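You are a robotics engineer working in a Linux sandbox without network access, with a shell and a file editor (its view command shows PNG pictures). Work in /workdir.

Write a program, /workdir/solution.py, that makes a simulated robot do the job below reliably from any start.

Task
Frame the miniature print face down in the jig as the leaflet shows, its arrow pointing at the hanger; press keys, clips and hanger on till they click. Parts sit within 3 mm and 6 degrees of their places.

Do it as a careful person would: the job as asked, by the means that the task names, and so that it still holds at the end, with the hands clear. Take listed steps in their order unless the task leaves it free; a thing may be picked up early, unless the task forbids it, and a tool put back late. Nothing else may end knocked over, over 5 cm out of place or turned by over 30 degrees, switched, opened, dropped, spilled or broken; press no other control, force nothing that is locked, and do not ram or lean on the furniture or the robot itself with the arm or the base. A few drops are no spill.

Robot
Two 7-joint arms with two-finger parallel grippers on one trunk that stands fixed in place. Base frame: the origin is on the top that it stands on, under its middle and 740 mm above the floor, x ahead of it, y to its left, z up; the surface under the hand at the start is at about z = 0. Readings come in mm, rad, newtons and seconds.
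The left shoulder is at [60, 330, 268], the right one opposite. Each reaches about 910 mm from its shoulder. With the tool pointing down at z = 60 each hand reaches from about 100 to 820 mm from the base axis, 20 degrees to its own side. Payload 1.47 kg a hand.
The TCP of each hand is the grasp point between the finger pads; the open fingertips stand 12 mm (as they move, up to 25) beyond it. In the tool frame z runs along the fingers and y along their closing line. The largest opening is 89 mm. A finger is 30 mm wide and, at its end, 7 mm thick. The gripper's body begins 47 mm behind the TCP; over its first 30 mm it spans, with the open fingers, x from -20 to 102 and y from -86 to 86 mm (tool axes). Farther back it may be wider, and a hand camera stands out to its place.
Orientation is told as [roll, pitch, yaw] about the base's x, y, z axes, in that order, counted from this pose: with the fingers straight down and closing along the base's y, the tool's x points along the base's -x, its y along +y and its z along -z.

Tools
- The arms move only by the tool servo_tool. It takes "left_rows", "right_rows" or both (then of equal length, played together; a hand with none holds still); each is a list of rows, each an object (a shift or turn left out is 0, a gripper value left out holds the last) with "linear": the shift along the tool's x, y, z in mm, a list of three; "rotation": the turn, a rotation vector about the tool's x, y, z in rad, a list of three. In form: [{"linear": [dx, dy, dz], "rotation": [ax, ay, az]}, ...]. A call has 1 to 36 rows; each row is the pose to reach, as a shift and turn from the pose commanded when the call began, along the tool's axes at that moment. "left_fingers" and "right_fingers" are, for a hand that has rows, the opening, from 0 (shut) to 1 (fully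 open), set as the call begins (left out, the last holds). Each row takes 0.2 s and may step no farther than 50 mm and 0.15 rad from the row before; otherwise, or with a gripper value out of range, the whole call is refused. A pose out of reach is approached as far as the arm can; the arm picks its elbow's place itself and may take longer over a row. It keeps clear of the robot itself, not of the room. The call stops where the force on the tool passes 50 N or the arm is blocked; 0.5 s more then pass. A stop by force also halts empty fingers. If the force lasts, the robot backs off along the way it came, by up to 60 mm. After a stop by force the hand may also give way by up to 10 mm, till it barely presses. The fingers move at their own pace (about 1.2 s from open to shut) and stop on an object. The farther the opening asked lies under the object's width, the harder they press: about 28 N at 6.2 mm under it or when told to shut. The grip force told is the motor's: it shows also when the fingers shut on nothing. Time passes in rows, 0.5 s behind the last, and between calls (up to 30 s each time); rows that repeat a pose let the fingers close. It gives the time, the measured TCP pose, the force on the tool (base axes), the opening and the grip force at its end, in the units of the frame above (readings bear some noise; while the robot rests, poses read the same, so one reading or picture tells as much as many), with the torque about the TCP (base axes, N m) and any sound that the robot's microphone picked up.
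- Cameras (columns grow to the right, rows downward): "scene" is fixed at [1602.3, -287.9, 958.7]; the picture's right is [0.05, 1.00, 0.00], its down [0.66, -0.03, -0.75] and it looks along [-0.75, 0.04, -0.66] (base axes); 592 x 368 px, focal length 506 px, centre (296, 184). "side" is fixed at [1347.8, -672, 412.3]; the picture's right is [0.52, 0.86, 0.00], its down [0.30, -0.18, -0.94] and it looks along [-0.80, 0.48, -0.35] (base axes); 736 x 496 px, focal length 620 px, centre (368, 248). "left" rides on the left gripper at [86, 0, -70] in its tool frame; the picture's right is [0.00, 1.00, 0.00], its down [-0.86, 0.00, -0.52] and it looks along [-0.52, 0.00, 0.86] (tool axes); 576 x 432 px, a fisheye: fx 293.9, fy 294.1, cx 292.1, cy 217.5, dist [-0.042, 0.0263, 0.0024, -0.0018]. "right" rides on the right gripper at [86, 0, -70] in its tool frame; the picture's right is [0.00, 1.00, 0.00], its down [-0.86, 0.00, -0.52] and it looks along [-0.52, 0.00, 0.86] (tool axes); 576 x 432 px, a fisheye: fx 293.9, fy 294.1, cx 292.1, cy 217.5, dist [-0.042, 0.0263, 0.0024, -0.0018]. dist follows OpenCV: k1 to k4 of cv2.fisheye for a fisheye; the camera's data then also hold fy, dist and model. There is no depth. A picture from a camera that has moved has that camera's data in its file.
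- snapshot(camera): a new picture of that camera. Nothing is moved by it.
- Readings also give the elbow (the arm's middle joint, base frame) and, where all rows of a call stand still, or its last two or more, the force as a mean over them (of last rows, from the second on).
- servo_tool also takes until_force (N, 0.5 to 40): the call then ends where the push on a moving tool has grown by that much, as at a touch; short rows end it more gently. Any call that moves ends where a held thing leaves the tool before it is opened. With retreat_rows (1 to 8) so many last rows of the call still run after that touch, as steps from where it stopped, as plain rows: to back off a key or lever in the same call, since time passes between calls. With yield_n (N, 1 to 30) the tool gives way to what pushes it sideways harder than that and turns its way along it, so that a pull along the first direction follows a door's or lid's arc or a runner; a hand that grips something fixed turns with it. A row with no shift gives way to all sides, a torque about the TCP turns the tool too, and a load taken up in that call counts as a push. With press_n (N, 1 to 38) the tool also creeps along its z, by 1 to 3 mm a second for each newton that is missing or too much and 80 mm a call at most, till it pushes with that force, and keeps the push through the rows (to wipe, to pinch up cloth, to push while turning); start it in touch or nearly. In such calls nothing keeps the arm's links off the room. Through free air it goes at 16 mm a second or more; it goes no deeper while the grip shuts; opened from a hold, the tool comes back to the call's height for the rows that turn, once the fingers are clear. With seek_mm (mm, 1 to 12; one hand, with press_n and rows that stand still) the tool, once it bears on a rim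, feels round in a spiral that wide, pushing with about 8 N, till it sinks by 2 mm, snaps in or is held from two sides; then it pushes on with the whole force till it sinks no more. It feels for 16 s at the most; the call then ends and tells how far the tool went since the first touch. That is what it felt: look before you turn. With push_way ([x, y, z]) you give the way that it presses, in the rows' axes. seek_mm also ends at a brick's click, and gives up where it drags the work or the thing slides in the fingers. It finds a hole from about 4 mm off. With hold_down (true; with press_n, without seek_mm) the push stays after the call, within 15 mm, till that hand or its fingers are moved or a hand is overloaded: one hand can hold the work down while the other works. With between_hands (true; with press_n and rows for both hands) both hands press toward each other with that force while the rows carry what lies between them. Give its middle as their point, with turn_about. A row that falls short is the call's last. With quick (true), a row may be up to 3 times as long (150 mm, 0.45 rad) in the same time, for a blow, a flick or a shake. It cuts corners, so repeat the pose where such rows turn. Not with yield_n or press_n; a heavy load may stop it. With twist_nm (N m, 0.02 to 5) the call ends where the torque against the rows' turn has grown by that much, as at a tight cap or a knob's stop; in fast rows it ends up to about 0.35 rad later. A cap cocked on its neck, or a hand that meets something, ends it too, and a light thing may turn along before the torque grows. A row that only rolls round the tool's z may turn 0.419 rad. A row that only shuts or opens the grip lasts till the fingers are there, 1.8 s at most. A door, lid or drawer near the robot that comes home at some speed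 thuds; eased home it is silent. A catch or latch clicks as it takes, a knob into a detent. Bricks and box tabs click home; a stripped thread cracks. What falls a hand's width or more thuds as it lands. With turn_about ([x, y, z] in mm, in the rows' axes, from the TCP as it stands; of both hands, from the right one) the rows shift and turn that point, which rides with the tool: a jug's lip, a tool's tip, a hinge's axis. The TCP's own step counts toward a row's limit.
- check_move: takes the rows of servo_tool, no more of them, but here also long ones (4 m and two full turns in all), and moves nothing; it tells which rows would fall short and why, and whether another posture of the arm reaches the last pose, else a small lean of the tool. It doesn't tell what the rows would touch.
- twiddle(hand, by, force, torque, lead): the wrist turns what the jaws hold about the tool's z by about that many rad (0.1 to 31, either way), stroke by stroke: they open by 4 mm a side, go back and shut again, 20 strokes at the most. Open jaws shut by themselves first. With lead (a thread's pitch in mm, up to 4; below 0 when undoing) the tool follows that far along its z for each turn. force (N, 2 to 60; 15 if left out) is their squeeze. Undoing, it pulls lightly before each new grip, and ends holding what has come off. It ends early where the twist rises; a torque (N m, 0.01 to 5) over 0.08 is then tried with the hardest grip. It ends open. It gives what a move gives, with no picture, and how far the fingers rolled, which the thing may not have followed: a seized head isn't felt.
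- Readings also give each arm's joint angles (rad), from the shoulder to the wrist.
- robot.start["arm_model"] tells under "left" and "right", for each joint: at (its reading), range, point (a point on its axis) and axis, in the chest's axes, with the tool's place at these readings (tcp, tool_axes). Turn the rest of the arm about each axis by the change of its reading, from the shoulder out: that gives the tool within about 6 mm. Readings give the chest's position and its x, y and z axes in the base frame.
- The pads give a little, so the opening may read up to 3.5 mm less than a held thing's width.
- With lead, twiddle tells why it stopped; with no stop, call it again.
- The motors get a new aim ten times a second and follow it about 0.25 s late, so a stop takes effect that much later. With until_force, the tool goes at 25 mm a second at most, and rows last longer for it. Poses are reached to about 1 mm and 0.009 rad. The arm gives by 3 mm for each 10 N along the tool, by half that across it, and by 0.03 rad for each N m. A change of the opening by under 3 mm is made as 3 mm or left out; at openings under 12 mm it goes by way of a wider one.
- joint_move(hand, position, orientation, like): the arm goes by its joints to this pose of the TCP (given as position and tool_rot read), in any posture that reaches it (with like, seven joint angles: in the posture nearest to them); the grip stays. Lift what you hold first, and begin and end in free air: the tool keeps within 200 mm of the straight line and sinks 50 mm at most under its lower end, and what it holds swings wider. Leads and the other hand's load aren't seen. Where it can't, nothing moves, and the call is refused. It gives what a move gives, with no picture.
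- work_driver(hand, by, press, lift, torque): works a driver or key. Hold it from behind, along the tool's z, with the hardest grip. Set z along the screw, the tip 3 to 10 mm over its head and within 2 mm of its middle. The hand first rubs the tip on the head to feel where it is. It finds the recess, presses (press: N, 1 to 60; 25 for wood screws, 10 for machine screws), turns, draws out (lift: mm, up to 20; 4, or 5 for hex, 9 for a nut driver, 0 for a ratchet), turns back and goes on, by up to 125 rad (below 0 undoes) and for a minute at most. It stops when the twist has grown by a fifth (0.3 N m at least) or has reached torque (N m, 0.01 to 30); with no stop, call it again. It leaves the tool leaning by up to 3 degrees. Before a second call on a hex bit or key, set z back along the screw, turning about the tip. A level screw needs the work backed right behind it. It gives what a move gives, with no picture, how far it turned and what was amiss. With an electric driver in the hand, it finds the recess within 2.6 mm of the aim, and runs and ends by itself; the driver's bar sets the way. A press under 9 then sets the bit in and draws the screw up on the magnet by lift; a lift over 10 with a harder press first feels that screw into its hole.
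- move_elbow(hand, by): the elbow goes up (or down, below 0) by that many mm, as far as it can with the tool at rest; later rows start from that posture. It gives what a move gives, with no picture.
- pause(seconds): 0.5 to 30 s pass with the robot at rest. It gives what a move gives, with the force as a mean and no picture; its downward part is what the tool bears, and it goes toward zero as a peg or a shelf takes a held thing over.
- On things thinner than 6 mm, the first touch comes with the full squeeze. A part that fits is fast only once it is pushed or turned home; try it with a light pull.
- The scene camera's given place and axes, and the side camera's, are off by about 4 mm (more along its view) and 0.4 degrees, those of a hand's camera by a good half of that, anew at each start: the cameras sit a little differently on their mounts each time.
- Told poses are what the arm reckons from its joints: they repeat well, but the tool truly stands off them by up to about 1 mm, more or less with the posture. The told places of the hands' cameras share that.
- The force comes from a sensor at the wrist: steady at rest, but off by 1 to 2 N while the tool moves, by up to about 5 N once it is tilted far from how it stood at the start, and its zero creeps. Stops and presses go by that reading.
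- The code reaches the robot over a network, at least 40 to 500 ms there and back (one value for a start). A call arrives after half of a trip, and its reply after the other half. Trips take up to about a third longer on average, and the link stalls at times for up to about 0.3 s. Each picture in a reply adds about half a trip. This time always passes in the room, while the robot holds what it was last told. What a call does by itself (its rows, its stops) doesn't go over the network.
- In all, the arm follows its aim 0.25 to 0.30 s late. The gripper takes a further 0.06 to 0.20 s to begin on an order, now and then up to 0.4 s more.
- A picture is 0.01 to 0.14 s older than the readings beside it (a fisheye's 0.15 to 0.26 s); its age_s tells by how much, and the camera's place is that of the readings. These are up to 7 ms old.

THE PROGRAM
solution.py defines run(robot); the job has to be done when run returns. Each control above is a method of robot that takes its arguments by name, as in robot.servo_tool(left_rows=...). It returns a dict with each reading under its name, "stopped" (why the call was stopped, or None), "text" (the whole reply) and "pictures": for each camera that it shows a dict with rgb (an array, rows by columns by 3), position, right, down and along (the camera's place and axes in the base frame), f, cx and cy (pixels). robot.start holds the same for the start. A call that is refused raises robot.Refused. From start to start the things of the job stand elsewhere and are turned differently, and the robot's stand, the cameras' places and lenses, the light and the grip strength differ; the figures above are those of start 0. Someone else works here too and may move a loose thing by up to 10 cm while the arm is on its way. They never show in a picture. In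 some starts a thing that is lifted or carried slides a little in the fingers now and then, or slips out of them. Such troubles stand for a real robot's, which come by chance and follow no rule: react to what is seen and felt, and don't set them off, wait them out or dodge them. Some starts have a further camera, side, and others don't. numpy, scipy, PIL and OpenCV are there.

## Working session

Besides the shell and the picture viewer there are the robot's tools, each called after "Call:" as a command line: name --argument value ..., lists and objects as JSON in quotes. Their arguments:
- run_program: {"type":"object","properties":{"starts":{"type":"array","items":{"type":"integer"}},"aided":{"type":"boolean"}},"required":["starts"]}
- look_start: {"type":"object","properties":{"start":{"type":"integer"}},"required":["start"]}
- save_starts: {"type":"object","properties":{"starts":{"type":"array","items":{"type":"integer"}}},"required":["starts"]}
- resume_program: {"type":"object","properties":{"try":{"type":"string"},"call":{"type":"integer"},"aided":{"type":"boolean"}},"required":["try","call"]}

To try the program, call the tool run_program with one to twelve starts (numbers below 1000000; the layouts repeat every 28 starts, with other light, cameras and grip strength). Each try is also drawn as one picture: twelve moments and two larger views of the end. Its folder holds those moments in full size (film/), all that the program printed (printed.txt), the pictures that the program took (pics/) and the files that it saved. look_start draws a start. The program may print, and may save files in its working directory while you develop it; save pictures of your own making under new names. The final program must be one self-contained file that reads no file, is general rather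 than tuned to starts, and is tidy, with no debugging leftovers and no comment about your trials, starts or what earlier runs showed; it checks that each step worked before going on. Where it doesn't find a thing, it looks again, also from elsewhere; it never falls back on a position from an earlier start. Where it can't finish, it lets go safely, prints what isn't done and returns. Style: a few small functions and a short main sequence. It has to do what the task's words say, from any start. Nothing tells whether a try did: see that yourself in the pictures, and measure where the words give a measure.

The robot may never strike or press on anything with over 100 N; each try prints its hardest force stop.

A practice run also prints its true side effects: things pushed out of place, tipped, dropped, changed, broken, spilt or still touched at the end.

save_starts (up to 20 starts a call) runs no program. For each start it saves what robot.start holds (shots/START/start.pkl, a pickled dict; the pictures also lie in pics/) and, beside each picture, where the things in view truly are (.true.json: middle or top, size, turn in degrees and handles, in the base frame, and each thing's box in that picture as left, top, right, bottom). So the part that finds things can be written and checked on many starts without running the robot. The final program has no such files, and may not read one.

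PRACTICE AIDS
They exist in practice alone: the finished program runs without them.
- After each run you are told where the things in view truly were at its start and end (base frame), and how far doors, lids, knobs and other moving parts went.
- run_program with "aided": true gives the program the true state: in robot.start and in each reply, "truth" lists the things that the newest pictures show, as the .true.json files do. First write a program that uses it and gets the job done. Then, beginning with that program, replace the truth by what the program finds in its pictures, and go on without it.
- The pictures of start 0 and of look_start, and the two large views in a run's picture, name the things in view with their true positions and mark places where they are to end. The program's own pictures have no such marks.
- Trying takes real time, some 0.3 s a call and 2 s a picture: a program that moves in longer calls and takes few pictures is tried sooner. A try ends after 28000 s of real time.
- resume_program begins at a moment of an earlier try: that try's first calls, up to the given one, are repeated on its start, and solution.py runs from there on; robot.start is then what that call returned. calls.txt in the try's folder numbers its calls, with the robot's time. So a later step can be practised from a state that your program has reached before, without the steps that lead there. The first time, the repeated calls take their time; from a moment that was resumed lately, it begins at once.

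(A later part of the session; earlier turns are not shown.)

View /tmp/m0.png

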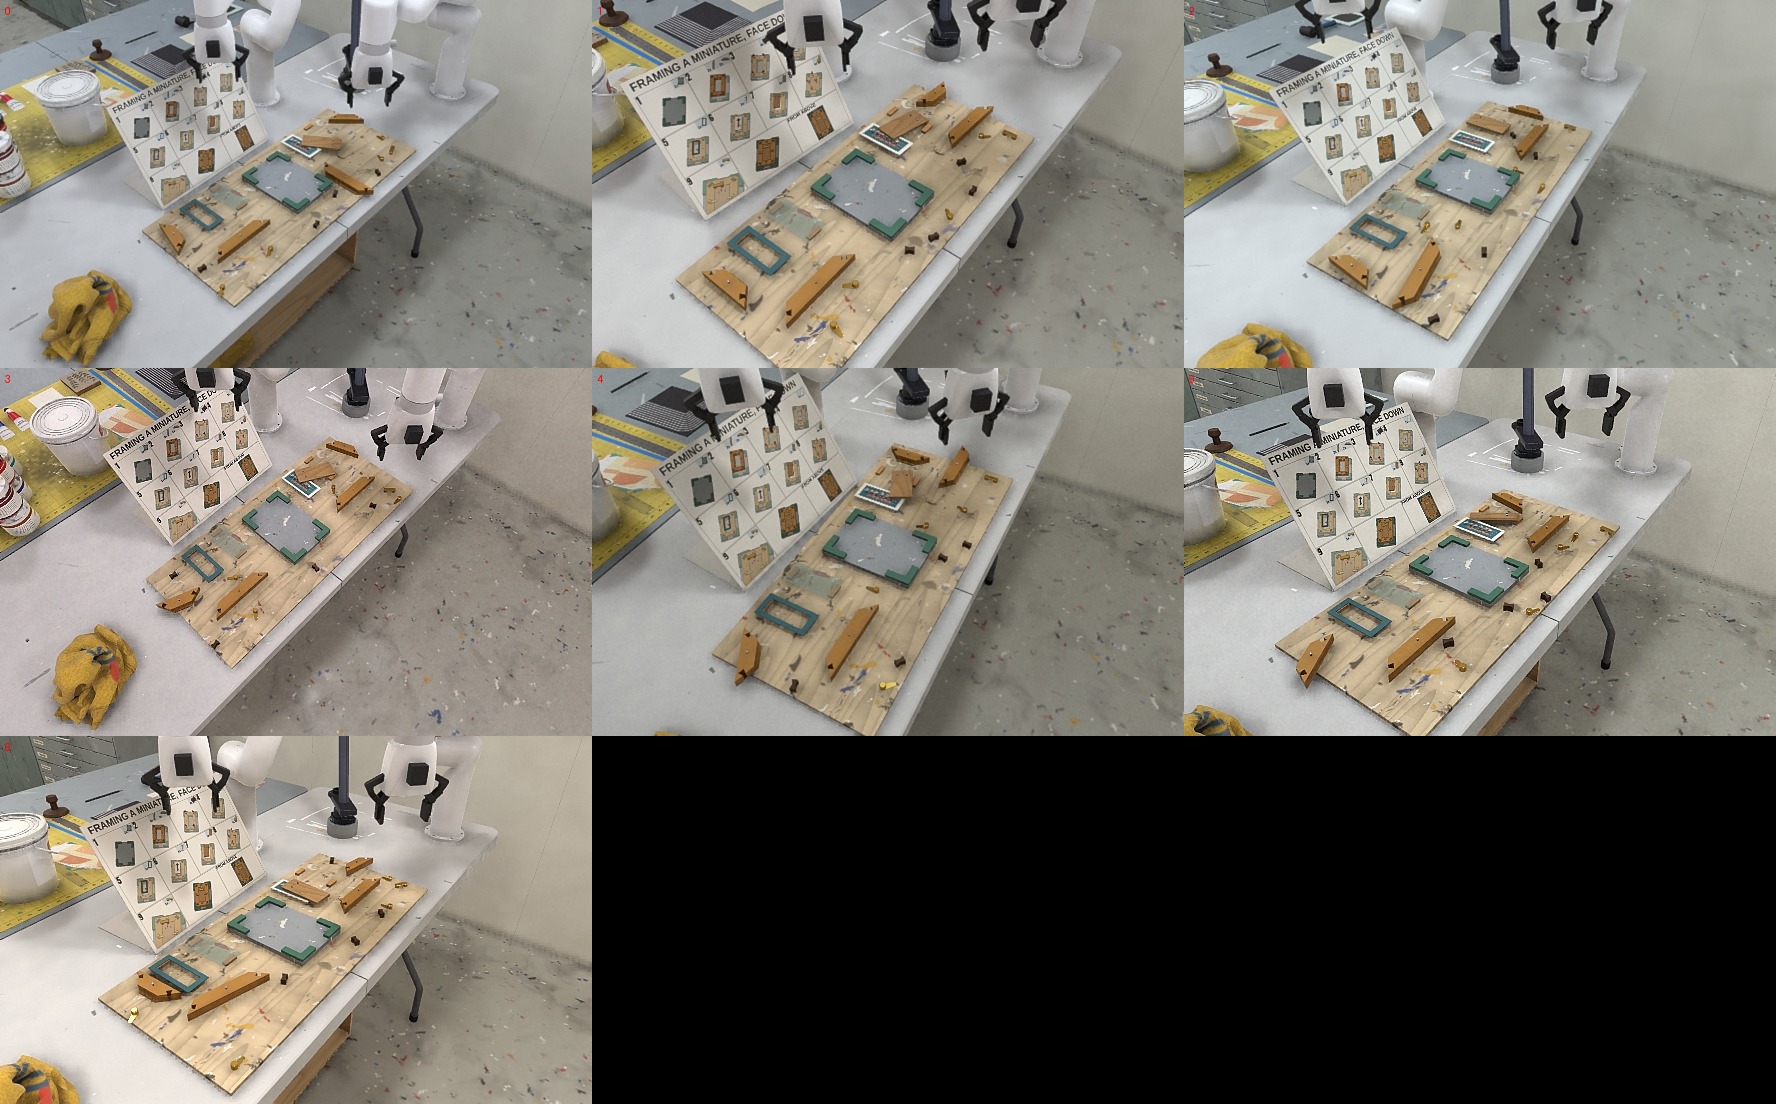

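View /tmp/m7.png

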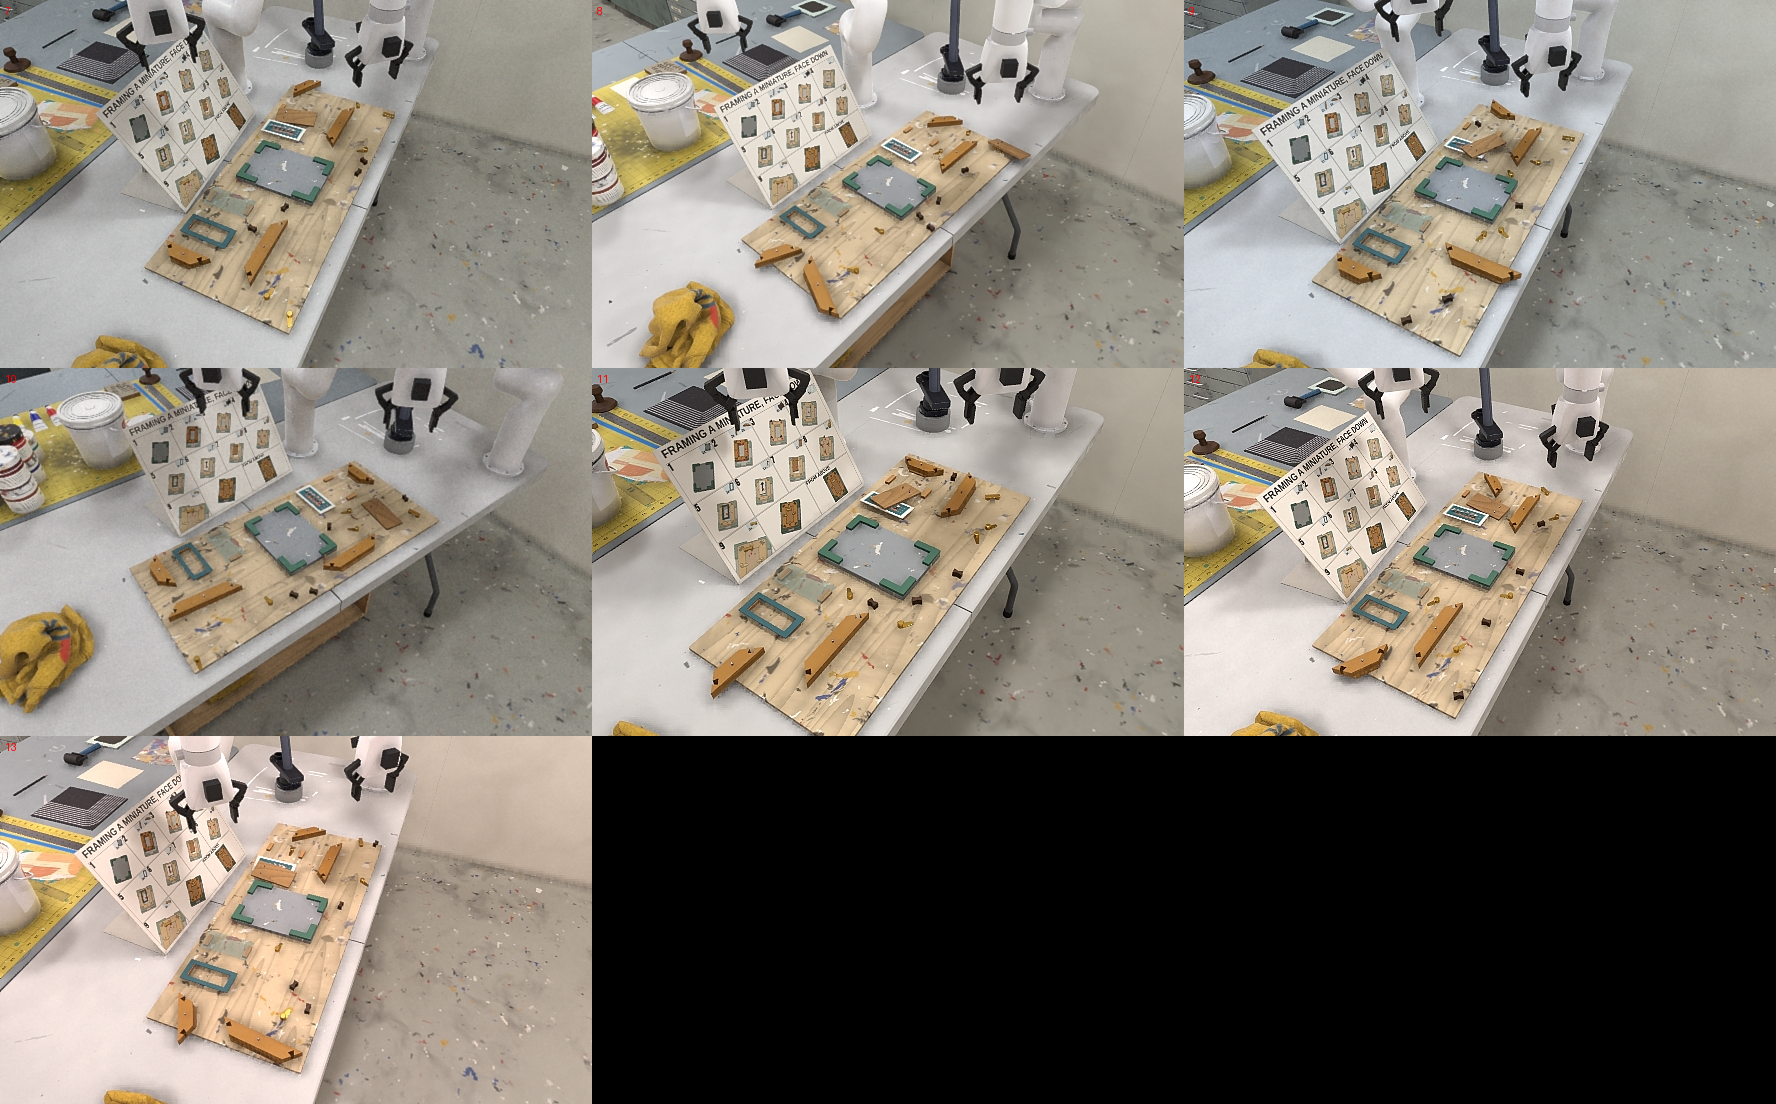

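View /tmp/m14.png

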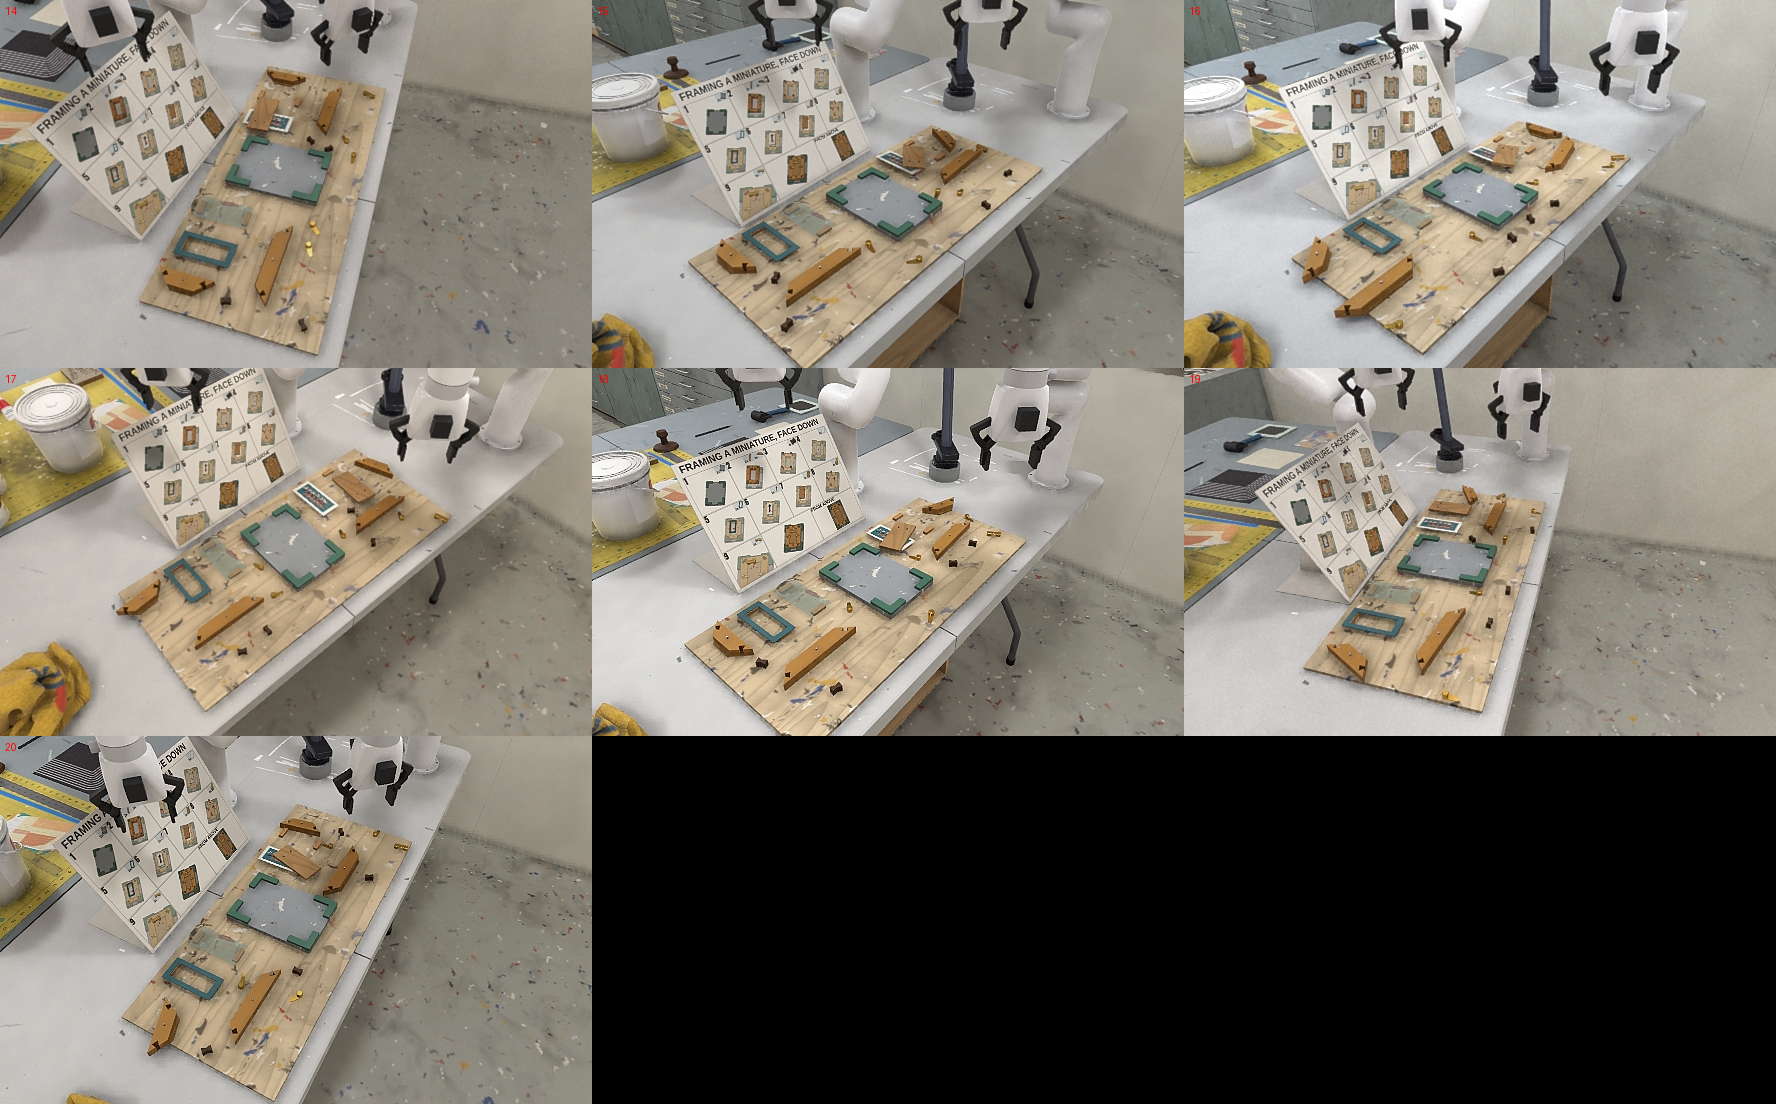

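View /tmp/m21.png

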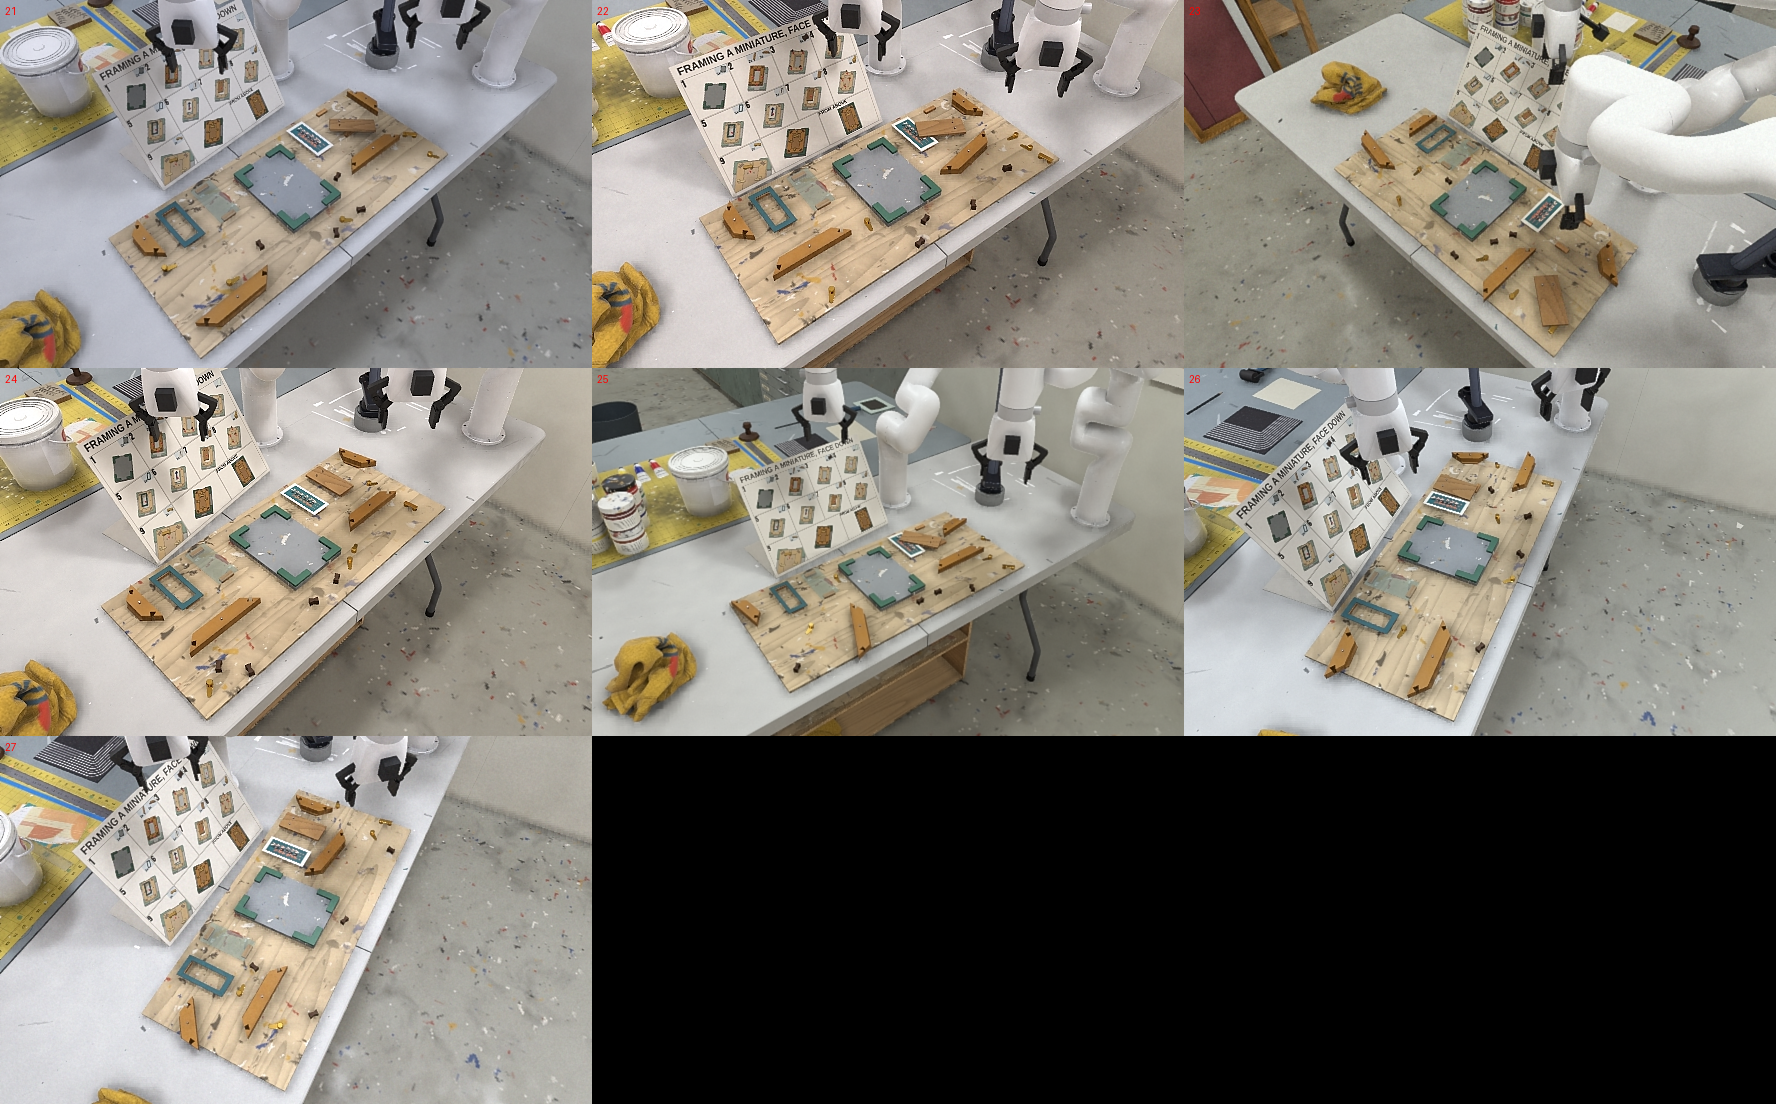

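```bash
cd /workdir; python3 - <<'E'
import pickle,json,glob
names=set()
for s in range(28):
    T={}
    for f in glob.glob(f'shots/{s}/pics/*.true.json'):
        for t in json.load(open(f))['things']:
            T[(t['name'],tuple(t.get('centre',t.get('top',[]))))]=t
            names.add((t['name'],tuple(t['size']),tuple(sorted(t.keys()))))
    print(s,len(T),' | '.join(f"{k[0].split()[0][:5]} {int(k[1][0])},{int(k[1][1])},{int(k[1][2])} y{int(t['yaw'])}"+(f" t{t['tilt']}" if t['tilt'] else '') for k,t in sorted(T.items()) if k[0].split()[0] not in('brass','butterfly')))
for n in sorted(names): print(n)
E
```

```text
0 16 backi 361,-148,24 y-12 t1 | clear 580,-424,18 y135 | long 537,-100,21 y-137 | long 737,-387,21 y135 | minia 368,-212,18 y135 t1 | short 229,-56,21 y86 | short 723,-551,21 y32 | windo 647,-491,18 y135
1 16 backi 322,-162,21 y35 t5 | clear 580,-424,18 y135 | long 339,-10,21 y133 | long 737,-387,21 y135 | minia 368,-212,20 y135 t5 | short 225,-65,21 y-49 | short 718,-537,21 y45 | windo 647,-491,18 y135
2 16 backi 301,-145,23 y135 | clear 580,-424,18 y135 | long 405,-55,21 y135 | long 786,-417,21 y-34 | minia 368,-212,18 y135 | short 259,-9,21 y48 | short 738,-546,21 y37 | windo 647,-491,18 y135
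3 16 backi 327,-167,24 y-162 t1 | clear 580,-424,18 y135 | long 405,-55,21 y135 | long 737,-387,21 y135 | minia 368,-212,18 y135 t1 | short 216,-62,21 y62 | short 763,-536,21 y-66 | windo 647,-491,18 y135
4 16 backi 342,-148,23 y69 t7 | clear 580,-424,18 y135 | long 320,13,21 y-43 | long 737,-387,21 y135 | minia 368,-212,18 y135 | short 239,-97,21 y-135 | short 719,-571,21 y-14 | windo 647,-491,18 y135
5 16 backi 318,-167,23 y-11 t17 | clear 580,-424,18 y135 | long 405,-55,21 y135 | long 737,-387,21 y135 | minia 368,-212,18 y135 | short 243,-104,21 y32 | short 744,-571,21 y161 | windo 647,-491,18 y135
6 16 backi 381,-187,25 y132 | clear 580,-424,18 y135 | long 405,-55,21 y135 | long 715,-397,21 y119 | minia 368,-212,18 y135 | short 255,-21,21 y125 | short 689,-537,21 y-132 | windo 647,-491,18 y135
7 16 backi 292,-195,21 y146 t9 | clear 545,-459,18 y135 | long 369,-90,21 y135 | long 702,-422,21 y135 | minia 334,-248,18 y137 | short 153,-115,21 y107 | short 663,-592,21 y-135 | windo 612,-527,18 y135
8 16 backi 389,111,21 y131 t18 | clear 580,-424,18 y135 | long 405,-55,21 y135 | long 857,-447,21 y-159 | minia 368,-212,18 y135 | short 229,-62,21 y94 | short 749,-546,21 y110 | windo 647,-491,18 y135
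9 16 backi 381,-167,25 y-161 t2 | clear 580,-424,18 y135 | long 405,-55,21 y135 | long 763,-306,21 y-135 | minia 368,-212,18 y135 t2 | short 224,-65,21 y-163 | short 698,-557,21 y-135 | windo 647,-491,18 y135
10 16 backi 361,-56,15 y127 | clear 545,-459,18 y135 | long 534,-124,21 y-43 | long 719,-463,21 y129 | minia 332,-247,18 y135 | short 203,-133,21 y-135 | short 663,-592,21 y-135 | windo 612,-527,18 y135
11 16 backi 340,-185,23 y31 t7 | clear 580,-424,18 y135 | long 371,-28,21 y-39 | long 737,-387,21 y135 | minia 368,-212,20 y135 t7 | short 239,-97,21 y-135 | short 751,-561,21 y131 | windo 647,-491,18 y135
12 16 backi 315,-105,20 y-56 t11 | clear 545,-389,18 y135 | long 369,-19,21 y135 | long 702,-352,21 y135 | minia 332,-177,18 y135 | short 216,-49,21 y-1 | short 739,-507,21 y-77 | windo 612,-456,18 y135
13 16 backi 392,-224,23 y130 t15 | clear 580,-424,18 y135 | long 405,-55,21 y135 | long 846,-448,21 y-140 | minia 368,-213,22 y135 t15 | short 252,-49,21 y85 | short 728,-562,21 y-15 | windo 647,-491,18 y135
14 16 backi 344,-214,25 y-132 | clear 580,-424,18 y135 | long 405,-55,21 y135 | long 737,-387,21 y135 | minia 368,-212,18 y135 | short 239,-97,21 y-135 | short 698,-557,21 y-135 | windo 647,-491,18 y135
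15 16 backi 345,-177,22 y-95 t7 | clear 580,-424,18 y135 | long 382,-70,21 y139 | long 737,-387,21 y135 | minia 368,-212,20 y135 t7 | short 255,-79,21 y17 | short 698,-557,21 y-135 | windo 647,-491,18 y135
16 16 backi 369,-178,24 y73 t8 | clear 580,-424,18 y135 | long 377,-32,21 y-31 | long 797,-462,21 y-44 | minia 368,-212,20 y135 t8 | short 247,-62,21 y-133 | short 707,-585,21 y-2 | windo 647,-491,18 y135
17 16 backi 321,-113,22 y-54 t6 | clear 580,-424,18 y135 | long 405,-55,21 y135 | long 737,-387,21 y135 | minia 368,-212,18 y135 | short 233,-49,21 y65 | short 709,-575,21 y-38 | windo 647,-491,18 y135
18 16 backi 373,-193,25 y63 | clear 580,-424,18 y135 | long 387,-65,21 y141 | long 737,-387,21 y135 | minia 368,-212,18 y135 | short 231,-51,21 y-62 | short 698,-557,21 y-135 | windo 647,-491,18 y135
19 16 backi 301,-145,23 y135 | clear 580,-424,18 y135 | long 405,-55,21 y135 | long 750,-393,21 y126 | minia 368,-212,18 y135 | short 255,-48,21 y-16 | short 719,-556,21 y20 | windo 647,-491,18 y135
20 16 backi 390,-183,25 y118 | clear 580,-424,18 y135 | long 454,-77,21 y-45 | long 737,-387,21 y135 | minia 368,-212,18 y135 | short 258,-126,21 y54 | short 741,-557,21 y-25 | windo 647,-491,18 y135
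21 16 backi 315,-101,22 y-179 t14 | clear 580,-424,18 y135 | long 405,-55,21 y135 | long 821,-338,21 y-44 | minia 368,-212,18 y135 | short 215,-59,21 y45 | short 698,-557,21 y-135 | windo 647,-491,18 y135
22 16 backi 341,-150,24 y17 t1 | clear 580,-424,18 y135 | long 424,-76,21 y-33 | long 737,-387,21 y135 | minia 368,-212,18 y135 t1 | short 239,-97,21 y-135 | short 698,-557,21 y-135 | windo 647,-491,18 y135
23 16 backi 387,23,21 y-179 t5 | clear 580,-424,18 y135 | long 480,-54,21 y-137 | long 823,-445,21 y-57 | minia 368,-212,18 y135 | short 242,-62,21 y-96 | short 698,-557,21 y-135 | windo 647,-491,18 y135
24 16 backi 301,-145,23 y135 | clear 580,-424,18 y135 | long 405,-55,21 y135 | long 737,-387,21 y135 | minia 368,-212,18 y135 | short 208,-70,21 y-124 | short 698,-557,21 y-135 | windo 647,-491,18 y135
25 16 backi 304,-206,24 y-9 t1 | clear 544,-460,18 y135 | long 369,-90,21 y135 | long 696,-311,21 y20 | minia 332,-247,18 y135 t1 | short 209,-119,21 y145 | short 677,-609,21 y56 | windo 612,-527,18 y135
26 16 backi 245,-168,21 y132 t12 | clear 509,-424,18 y135 | long 260,52,21 y-41 | long 732,-392,21 y-42 | minia 297,-212,18 y135 | short 135,-79,21 y-113 | short 649,-561,21 y-34 | windo 576,-491,18 y135
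27 16 backi 301,-145,23 y135 | clear 580,-424,18 y135 | long 414,-109,21 y-53 | long 737,-387,21 y135 | minia 368,-212,18 y135 | short 239,-97,21 y-135 | short 745,-551,21 y175 | windo 647,-491,18 y135
('backing board', (55.0, 120.0, 12.0), ('box', 'centre', 'foot_top_z', 'name', 'size', 'tilt', 'yaw'))
('brass clip', (12.0, 31.0, 12.0), ('box', 'centre', 'foot_top_z', 'name', 'size', 'tilt', 'yaw'))
('brass clip', (12.0, 31.0, 12.0), ('centre', 'foot_top_z', 'name', 'size', 'tilt', 'yaw'))
('butterfly key', (22.0, 22.0, 14.0), ('box', 'centre', 'foot_top_z', 'name', 'size', 'tilt', 'yaw'))
('butterfly key', (22.0, 22.0, 14.0), ('centre', 'foot_top_z', 'name', 'size', 'tilt', 'yaw'))
('clear pane', (55.0, 120.0, 2.0), ('box', 'centre', 'foot_top_z', 'name', 'size', 'tilt', 'yaw'))
('clear pane', (55.0, 120.0, 2.0), ('centre', 'foot_top_z', 'name', 'size', 'tilt', 'yaw'))
('long frame rail', (181.0, 35.0, 24.0), ('box', 'centre', 'foot_top_z', 'name', 'size', 'tilt', 'yaw'))
('long frame rail', (181.0, 35.0, 24.0), ('centre', 'foot_top_z', 'name', 'size', 'tilt', 'yaw'))
('miniature print', (55.0, 120.0, 2.0), ('box', 'centre', 'foot_top_z', 'name', 'size', 'tilt', 'yaw'))
('miniature print', (55.0, 120.0, 2.0), ('centre', 'foot_top_z', 'name', 'size', 'tilt', 'yaw'))
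('short frame rail', (116.0, 35.0, 24.0), ('box', 'centre', 'foot_top_z', 'name', 'size', 'tilt', 'yaw'))
('short frame rail', (116.0, 35.0, 24.0), ('centre', 'foot_top_z', 'name', 'size', 'tilt', 'yaw'))
('window mat', (55.0, 120.0, 2.0), ('box', 'centre', 'foot_top_z', 'name', 'size', 'tilt', 'yaw'))
('window mat', (55.0, 120.0, 2.0), ('centre', 'foot_top_z', 'name', 'size', 'tilt', 'yaw'))
```

```bash
mkdir -p /workdir/dev; cd /workdir; cat > dev/lib.py <<'E'
import numpy as np, cv2, json, pickle, glob
from scipy.spatial.transform import Rotation as Rot
def load_pic(path):
    d=json.load(open(path.replace('.png','.json')))
    p={k:(np.array(v) if isinstance(v,list) else v) for k,v in d.items()}
    p['rgb']=cv2.imread(path)[:,:,::-1].copy()
    return p
def project(p,X):
    X=np.asarray(X,float); d=X-p['position']
    x,y,z=d@p['right'],d@p['down'],d@p['along']
    if 'dist' in p:
        r=np.hypot(x,y)+1e-9; t=np.arctan2(r,z); k=p['dist']; t2=t*t
        s=t*(1+t2*(k[0]+t2*(k[1]+t2*(k[2]+t2*k[3]))))/r
        return np.stack([p['cx']+p['f']*x*s,p['cy']+p['fy']*y*s],-1)
    return np.stack([p['cx']+p['f']*x/z,p['cy']+p['f']*y/z],-1)
def ray(p,uv):
    uv=np.asarray(uv,float)
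    x=(uv[...,0]-p['cx'])/p['f']; y=(uv[...,1]-p['cy'])/p.get('fy',p['f'])
    if 'dist' in p:
        rd=np.hypot(x,y)+1e-12; t=rd.copy(); k=p['dist']
        for _ in range(12):
            t2=t*t; t=rd/(1+t2*(k[0]+t2*(k[1]+t2*(k[2]+t2*k[3]))))
        x,y,z=x/rd*np.sin(t),y/rd*np.sin(t),np.cos(t)
    else: z=np.ones_like(x)
    d=x[...,None]*p['right']+y[...,None]*p['down']+z[...,None]*p['along']
    return d/np.linalg.norm(d,axis=-1,keepdims=True)
def on_plane(p,uv,z):
    d=ray(p,uv); t=(z-p['position'][2])/d[...,2]
    return p['position']+d*t[...,None]
def tri(obs):
    A=np.zeros((3,3));b=np.zeros(3)
    for p,uv in obs:
        d=ray(p,uv);M=np.eye(3)-np.outer(d,d);A+=M;b+=M@p['position']
    X=np.linalg.solve(A,b)
    return X,[np.round(project(p,X)-uv,1).tolist() for p,uv in obs]
def ortho(p,c,ex,ey,w,h,res,interp=cv2.INTER_CUBIC):
    gx,gy=np.meshgrid((np.arange(int(w/res))+.5)*res-w/2,(np.arange(int(h/res))+.5)*res-h/2)
    X=np.asarray(c,float)+gx[...,None]*np.asarray(ex)+gy[...,None]*np.asarray(ey)
    uv=project(p,X).astype(np.float32)
    return cv2.remap(p['rgb'],uv[...,0],uv[...,1],interp)
def save(path,rgb): cv2.imwrite(path,np.ascontiguousarray(rgb[:,:,::-1]))
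E
cd dev; python3 - <<'E'
from lib import *
sc=load_pic('../shots/0/pics/000_scene.png');sd=load_pic('../shots/0/pics/000_side.png');r=load_pic('../shots/0/pics/000_right.png')
print('BL',tri([(sc,(166,209)),(sd,(107.3,367.3))]))
print('BR',tri([(sc,(268,147)),(sd,(242.7,251.7)),(r,(394,64))]))
print('TL',tri([(sc,(103,92)),(r,(14,336))]))
print('TR',tri([(sc,(232,61)),(sd,(151.7,105))]))
u=np.array([1,-1,0])/2**.5;v=np.array([1,1,0])/2**.5
save('/tmp/a.png',np.vstack([ortho(p,[520,-270,9],u,-v,1000,500,0.8) for p in (sd,r)]))
E
```

```text
BL (array([ 590.05056574, -598.89418374,   -8.42704145]), [[-0.9, -0.9], [2.3, 1.5]])
BR (array([ 313.79376247, -313.1930704 ,   -3.46880564]), [[0.6, -3.8], [2.4, 4.3], [-4.2, 2.0]])
TL (array([ 491.24301302, -706.64601514,  283.14313605]), [[4.5, 6.2], [-15.3, 5.7]])
TR (array([ 250.84835474, -421.78984125,  262.87879432]), [[-4.3, -3.5], [8.4, 5.3]])
```

View /tmp/a.png

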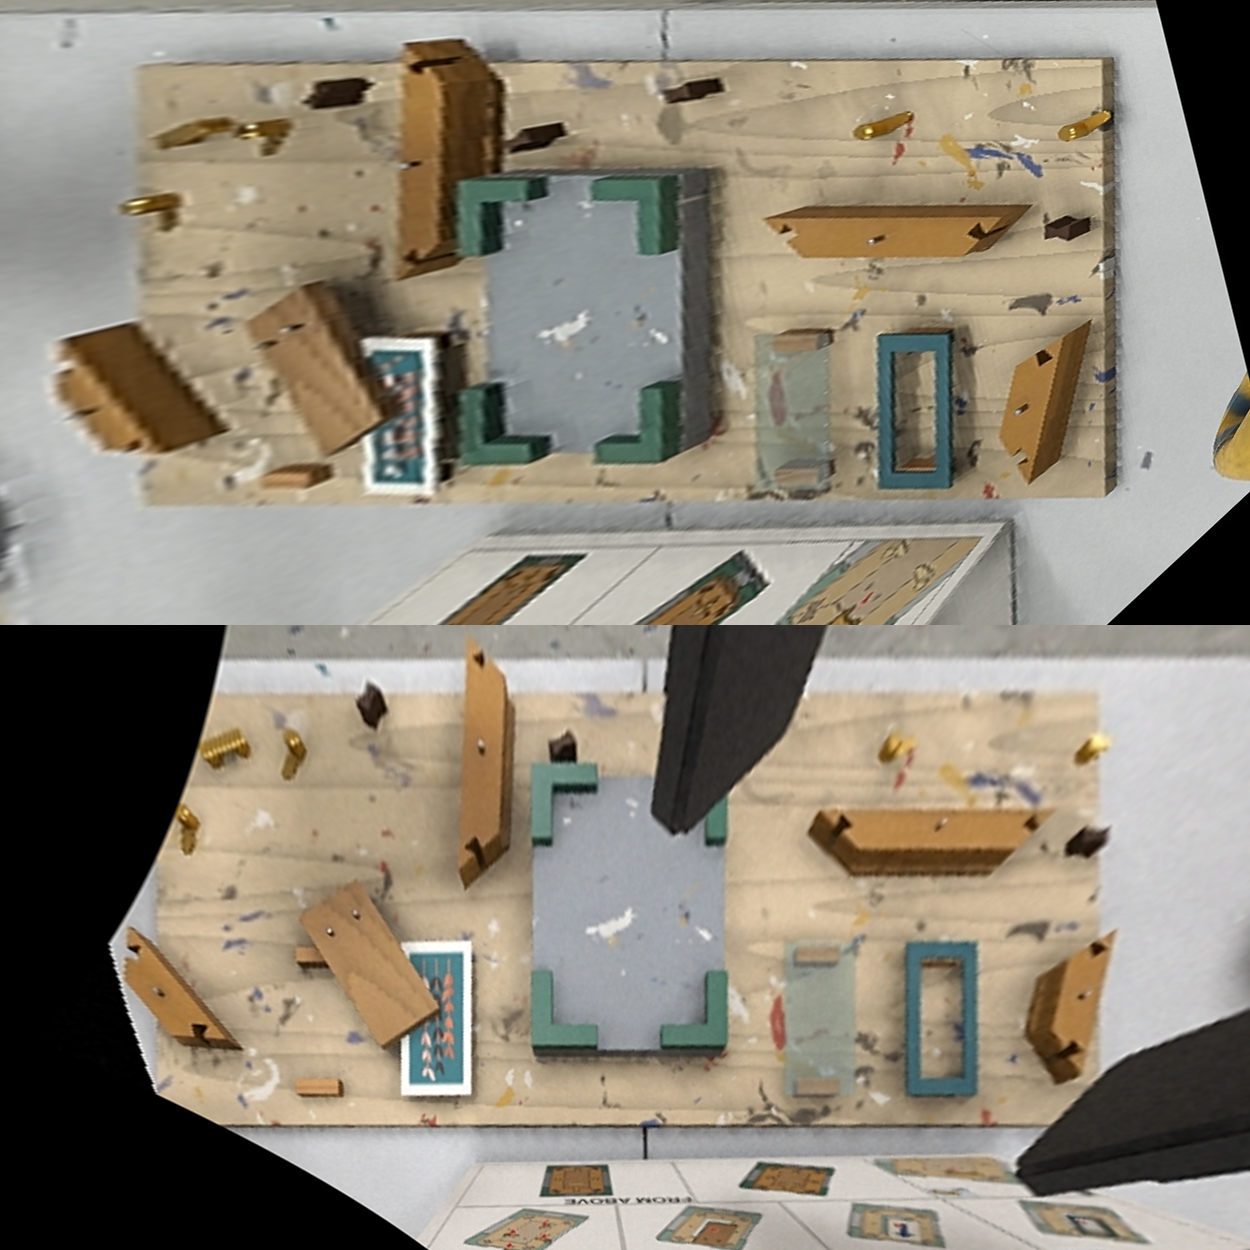

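```bash
cd /workdir; cat > dev/head.py <<'E'
import numpy as np, cv2, pickle, time
from scipy.spatial.transform import Rotation as Rot
R0=np.diag([-1.,1,-1])
def rpy(r,p,y): return Rot.from_euler('xyz',[r,p,y]).as_matrix()@R0
class Bot:
    def __init__(s,robot):
        s.r=robot; s.last=robot.start; s.n=0
    def pose(s,h):
        return np.array(s.last[h+'_position']),rpy(*s.last[h+'_tool_rot'])
    def rows(s,h,p,R,step=40,turn=0.13):
        p0,Ra=s.pose(h); d=Ra.T@(np.array(p,float)-p0); w=Rot.from_matrix(Ra.T@R).as_rotvec()
        n=int(max(1,np.ceil(np.linalg.norm(d)/step),np.ceil(np.linalg.norm(w)/turn)))
        return [dict(linear=(d*k/n).tolist(),rotation=(w*k/n).tolist()) for k in range(1,n+1)]
    def go(s,h,p,R,fingers=None,step=40,hold=0,**kw):
        rows=s.rows(h,p,R,step); rows+=rows[-1:]*hold
        a={h+'_rows':rows}
        if fingers is not None: a[h+'_fingers']=fingers/89
        t=time.time()
        s.last=s.r.servo_tool(**a,**kw)
        q,Q=s.pose(h)
        print('go',h,np.round(p,1),'err',np.round(q-p,1),round(np.linalg.norm(Rot.from_matrix(Q.T@R).as_rotvec()),4),'stop',s.last['stopped'],'pics',list(s.last.get('pictures',{})),'F',s.last[h+'_contact_force'],'w',s.last[h+'_gripper_width'],s.last[h+'_finger_force'],'t',s.last['time_s'],round(time.time()-t,1))
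        return s.last
    def snap(s,c):
        t=time.time(); r=s.r.snapshot(camera=c); print('snap',c,round(time.time()-t,1)); return r
    def cam_at(s,h,c,R,**kw):
        return s.go(h,np.array(c,float)-R@np.array([86,0,-70.]),R,**kw)
E
cat dev/head.py > solution.py; cat >> solution.py <<'E'
def run(robot):
    b=Bot(robot)
    print([m for m in dir(robot) if not m.startswith('_')])
    b.go('right',[250,-450,420],rpy(0,0,0))
    print(b.last['text']); print(b.last.keys())
    b.go('left',[461,-36,260],rpy(0,0,-1.5))
    R=rpy(0,-0.6,-1.9)
    b.cam_at('left',[520,-200,330],R); r=b.snap('left'); print(r['text'], r.keys())
    b.cam_at('left',[450,-230,260],R); b.snap('left')
    b.cam_at('left',[540,-300,260],R); b.snap('left')
    print(b.last['text'])
    print(robot.check_move(left_rows=[dict(linear=[0,0,400],rotation=[0,0,0])]))
E
```

```text
(no output)
```

Call:
run_program --starts '[24]' --aided true

```text
start 24: the program ran to its end; ended at 10 s after 9 calls; force stops 0; side effects: none; picture: runs/003_start24/film.png
truly, at the start (base frame, mm): short frame rail middle [698.0, -557.0, 21.0], turned -135.0 degrees; long frame rail middle [737.0, -387.0, 21.0], turned 135.0 degrees; short frame rail middle [208.0, -70.0, 21.0], turned -124.0 degrees; long frame rail middle [405.0, -55.0, 21.0], turned 135.0 degrees; clear pane middle [580.0, -424.0, 18.0], turned 135.0 degrees; window mat middle [647.0, -491.0, 18.0], turned 135.0 degrees; miniature print middle [368.0, -212.0, 18.0], turned 135.0 degrees; backing board middle [301.0, -145.0, 23.0], turned 135.0 degrees; butterfly key middle [836.0, -383.0, 16.0], turned -41.0 degrees; butterfly key middle [844.0, -325.0, 16.0], turned -21.0 degrees; butterfly key middle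 [690.0, -201.0, 16.0], turned 58.0 degrees; butterfly key middle [629.0, -150.0, 16.0], turned 121.0 degrees; brass clip middle [535.0, -101.0, 15.0], turned 70.0 degrees; brass clip middle [878.0, -396.0, 15.0], turned -88.0 degrees; brass clip middle [583.0, -116.0, 15.0], turned -94.0 degrees; brass clip middle [304.0, -32.0, 15.0], turned 12.0 degrees
truly, at the end (base frame, mm): short frame rail middle [698.0, -557.0, 21.0], turned -135.0 degrees; long frame rail middle [737.0, -387.0, 21.0], turned 135.0 degrees; short frame rail middle [208.0, -70.0, 21.0], turned -124.0 degrees; long frame rail middle [405.0, -55.0, 21.0], turned 135.0 degrees; clear pane middle [580.0, -424.0, 18.0], turned 135.0 degrees; window mat middle [647.0, -491.0, 18.0], turned 135.0 degrees; miniature print middle [368.0, -212.0, 18.0], turned 135.0 degrees; backing board middle [301.0, -145.0, 23.0], turned 135.0 degrees; butterfly key middle [836.0, -383.0, 16.0], turned -41.0 degrees; butterfly key middle [844.0, -325.0, 16.0], turned -21.0 degrees; butterfly key middle [690.0, -201.0, 16.0], turned 58.0 degrees; butterfly key middle [629.0, -150.0, 16.0], turned 121.0 degrees; brass clip middle [535.0, -101.0, 15.0], turned 70.0 degrees; brass clip middle [878.0, -396.0, 15.0], turned -88.0 degrees; brass clip middle [583.0, -116.0, 15.0], turned -94.0 degrees; brass clip middle [304.0, -32.0, 15.0], turned 12.0 degrees
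oints allow a turn about the tool's z of: [0.0, -6.109]
chest position: [0.0, 0.0, 267.8]
chest axes: [[1.0, 0.0, 0.0], [0.0, 1.0, 0.0], [0.0, 0.0, 1.0]]
{'stopped': None, 'text': 'every row is in reach', 'every row is in reach': '', 'truth': [{'name': 'short frame rail', 'centre': [698.0, -557.0, 21.0], 'size': [116.0, 35.0, 24.0], 'yaw': -135.0, 'tilt': 0, 'foot_top_z': [9.0, 33.0]}, {'name': 'long frame rail', 'centre': [737.0, -387.0, 21.0], 'size': [181.0, 35.0, 24.0], 'yaw': 135.0, 'tilt': 0, 'foot_top_z': [9.0, 33.0]}, {'name': 'short frame rail', 'centre': [208.0, -70.0, 21.0], 'size': [116.0, 35.0, 24.0], 'yaw': -124.0, 'tilt': 0, 'foot_top_z': [9.0, 33.0]}, {'name': 'long frame rail', 'centre': [405.0, -55.0, 21.0], 'size': [181.0, 35.0, 24.0], 'yaw': 135.0, 'tilt': 0, 'foot_top_z': [9.0, 33.0]}, {'name': 'clear pane', 'centre': [580.0, -424.0, 18.0], 'size': [55.0, 120.0, 2.0], 'yaw': 135.0, 'tilt': 0, 'foot_top_z': [17.0, 19.0]}, {'name': 'window mat', 'centre': [647.0, -491.0, 18.0], 'size': [55.0, 120.0, 2.0], 'yaw': 135.0, 'tilt': 0, 'foot_top_z': [17.0, 19.0]}, {'name': 'miniature print', 'centre': [368.0, -212.0, 18.0], 'size': [55.0, 120.0, 2.0], 'yaw': 135.0, 'tilt': 0, 'foot_top_z': [17.0, 19.0]}, {'name': 'backing board', 'centre': [301.0, -145.0, 23.0], 'size': [55.0, 120.0, 12.0], 'yaw': 135.0, 'tilt': 0, 'foot_top_z': [17.0, 29.0]}, {'name': 'butterfly key', 'centre': [836.0, -383.0, 16.0], 'size': [22.0, 22.0, 14.0], 'yaw': -41.0, 'tilt': 0, 'foot_top_z': [9.0, 23.0]}, {'name': 'butterfly key', 'centre': [844.0, -325.0, 16.0], 'size': [22.0, 22.0, 14.0], 'yaw': -21.0, 'tilt': 0, 'foot_top_z': [9.0, 23.0]}, {'name': 'butterfly key', 'centre': [690.0, -201.0, 16.0], 'size': [22.0, 22.0, 14.0], 'yaw': 58.0, 'tilt': 0, 'foot_top_z': [9.0, 23.0]}, {'name':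 'butterfly key', 'centre': [629.0, -150.0, 16.0], 'size': [22.0, 22.0, 14.0], 'yaw': 121.0, 'tilt': 0, 'foot_top_z': [9.0, 23.0]}, {'name': 'brass clip', 'centre': [535.0, -101.0, 15.0], 'size': [12.0, 31.0, 12.0], 'yaw': 70.0, 'tilt': 0, 'foot_top_z': [9.0, 21.0]}, {'name': 'brass clip', 'centre': [878.0, -396.0, 15.0], 'size': [12.0, 31.0, 12.0], 'yaw': -88.0, 'tilt': 0, 'foot_top_z': [9.0, 21.0]}, {'name': 'brass clip', 'centre': [583.0, -116.0, 15.0], 'size': [12.0, 31.0, 12.0], 'yaw': -94.0, 'tilt': 0, 'foot_top_z': [9.0, 21.0]}, {'name': 'brass clip', 'centre': [304.0, -32.0, 15.0], 'size': [12.0, 31.0, 12.0], 'yaw': 12.0, 'tilt': 0, 'foot_top_z': [9.0, 21.0]}], 'pictures': {}}
```

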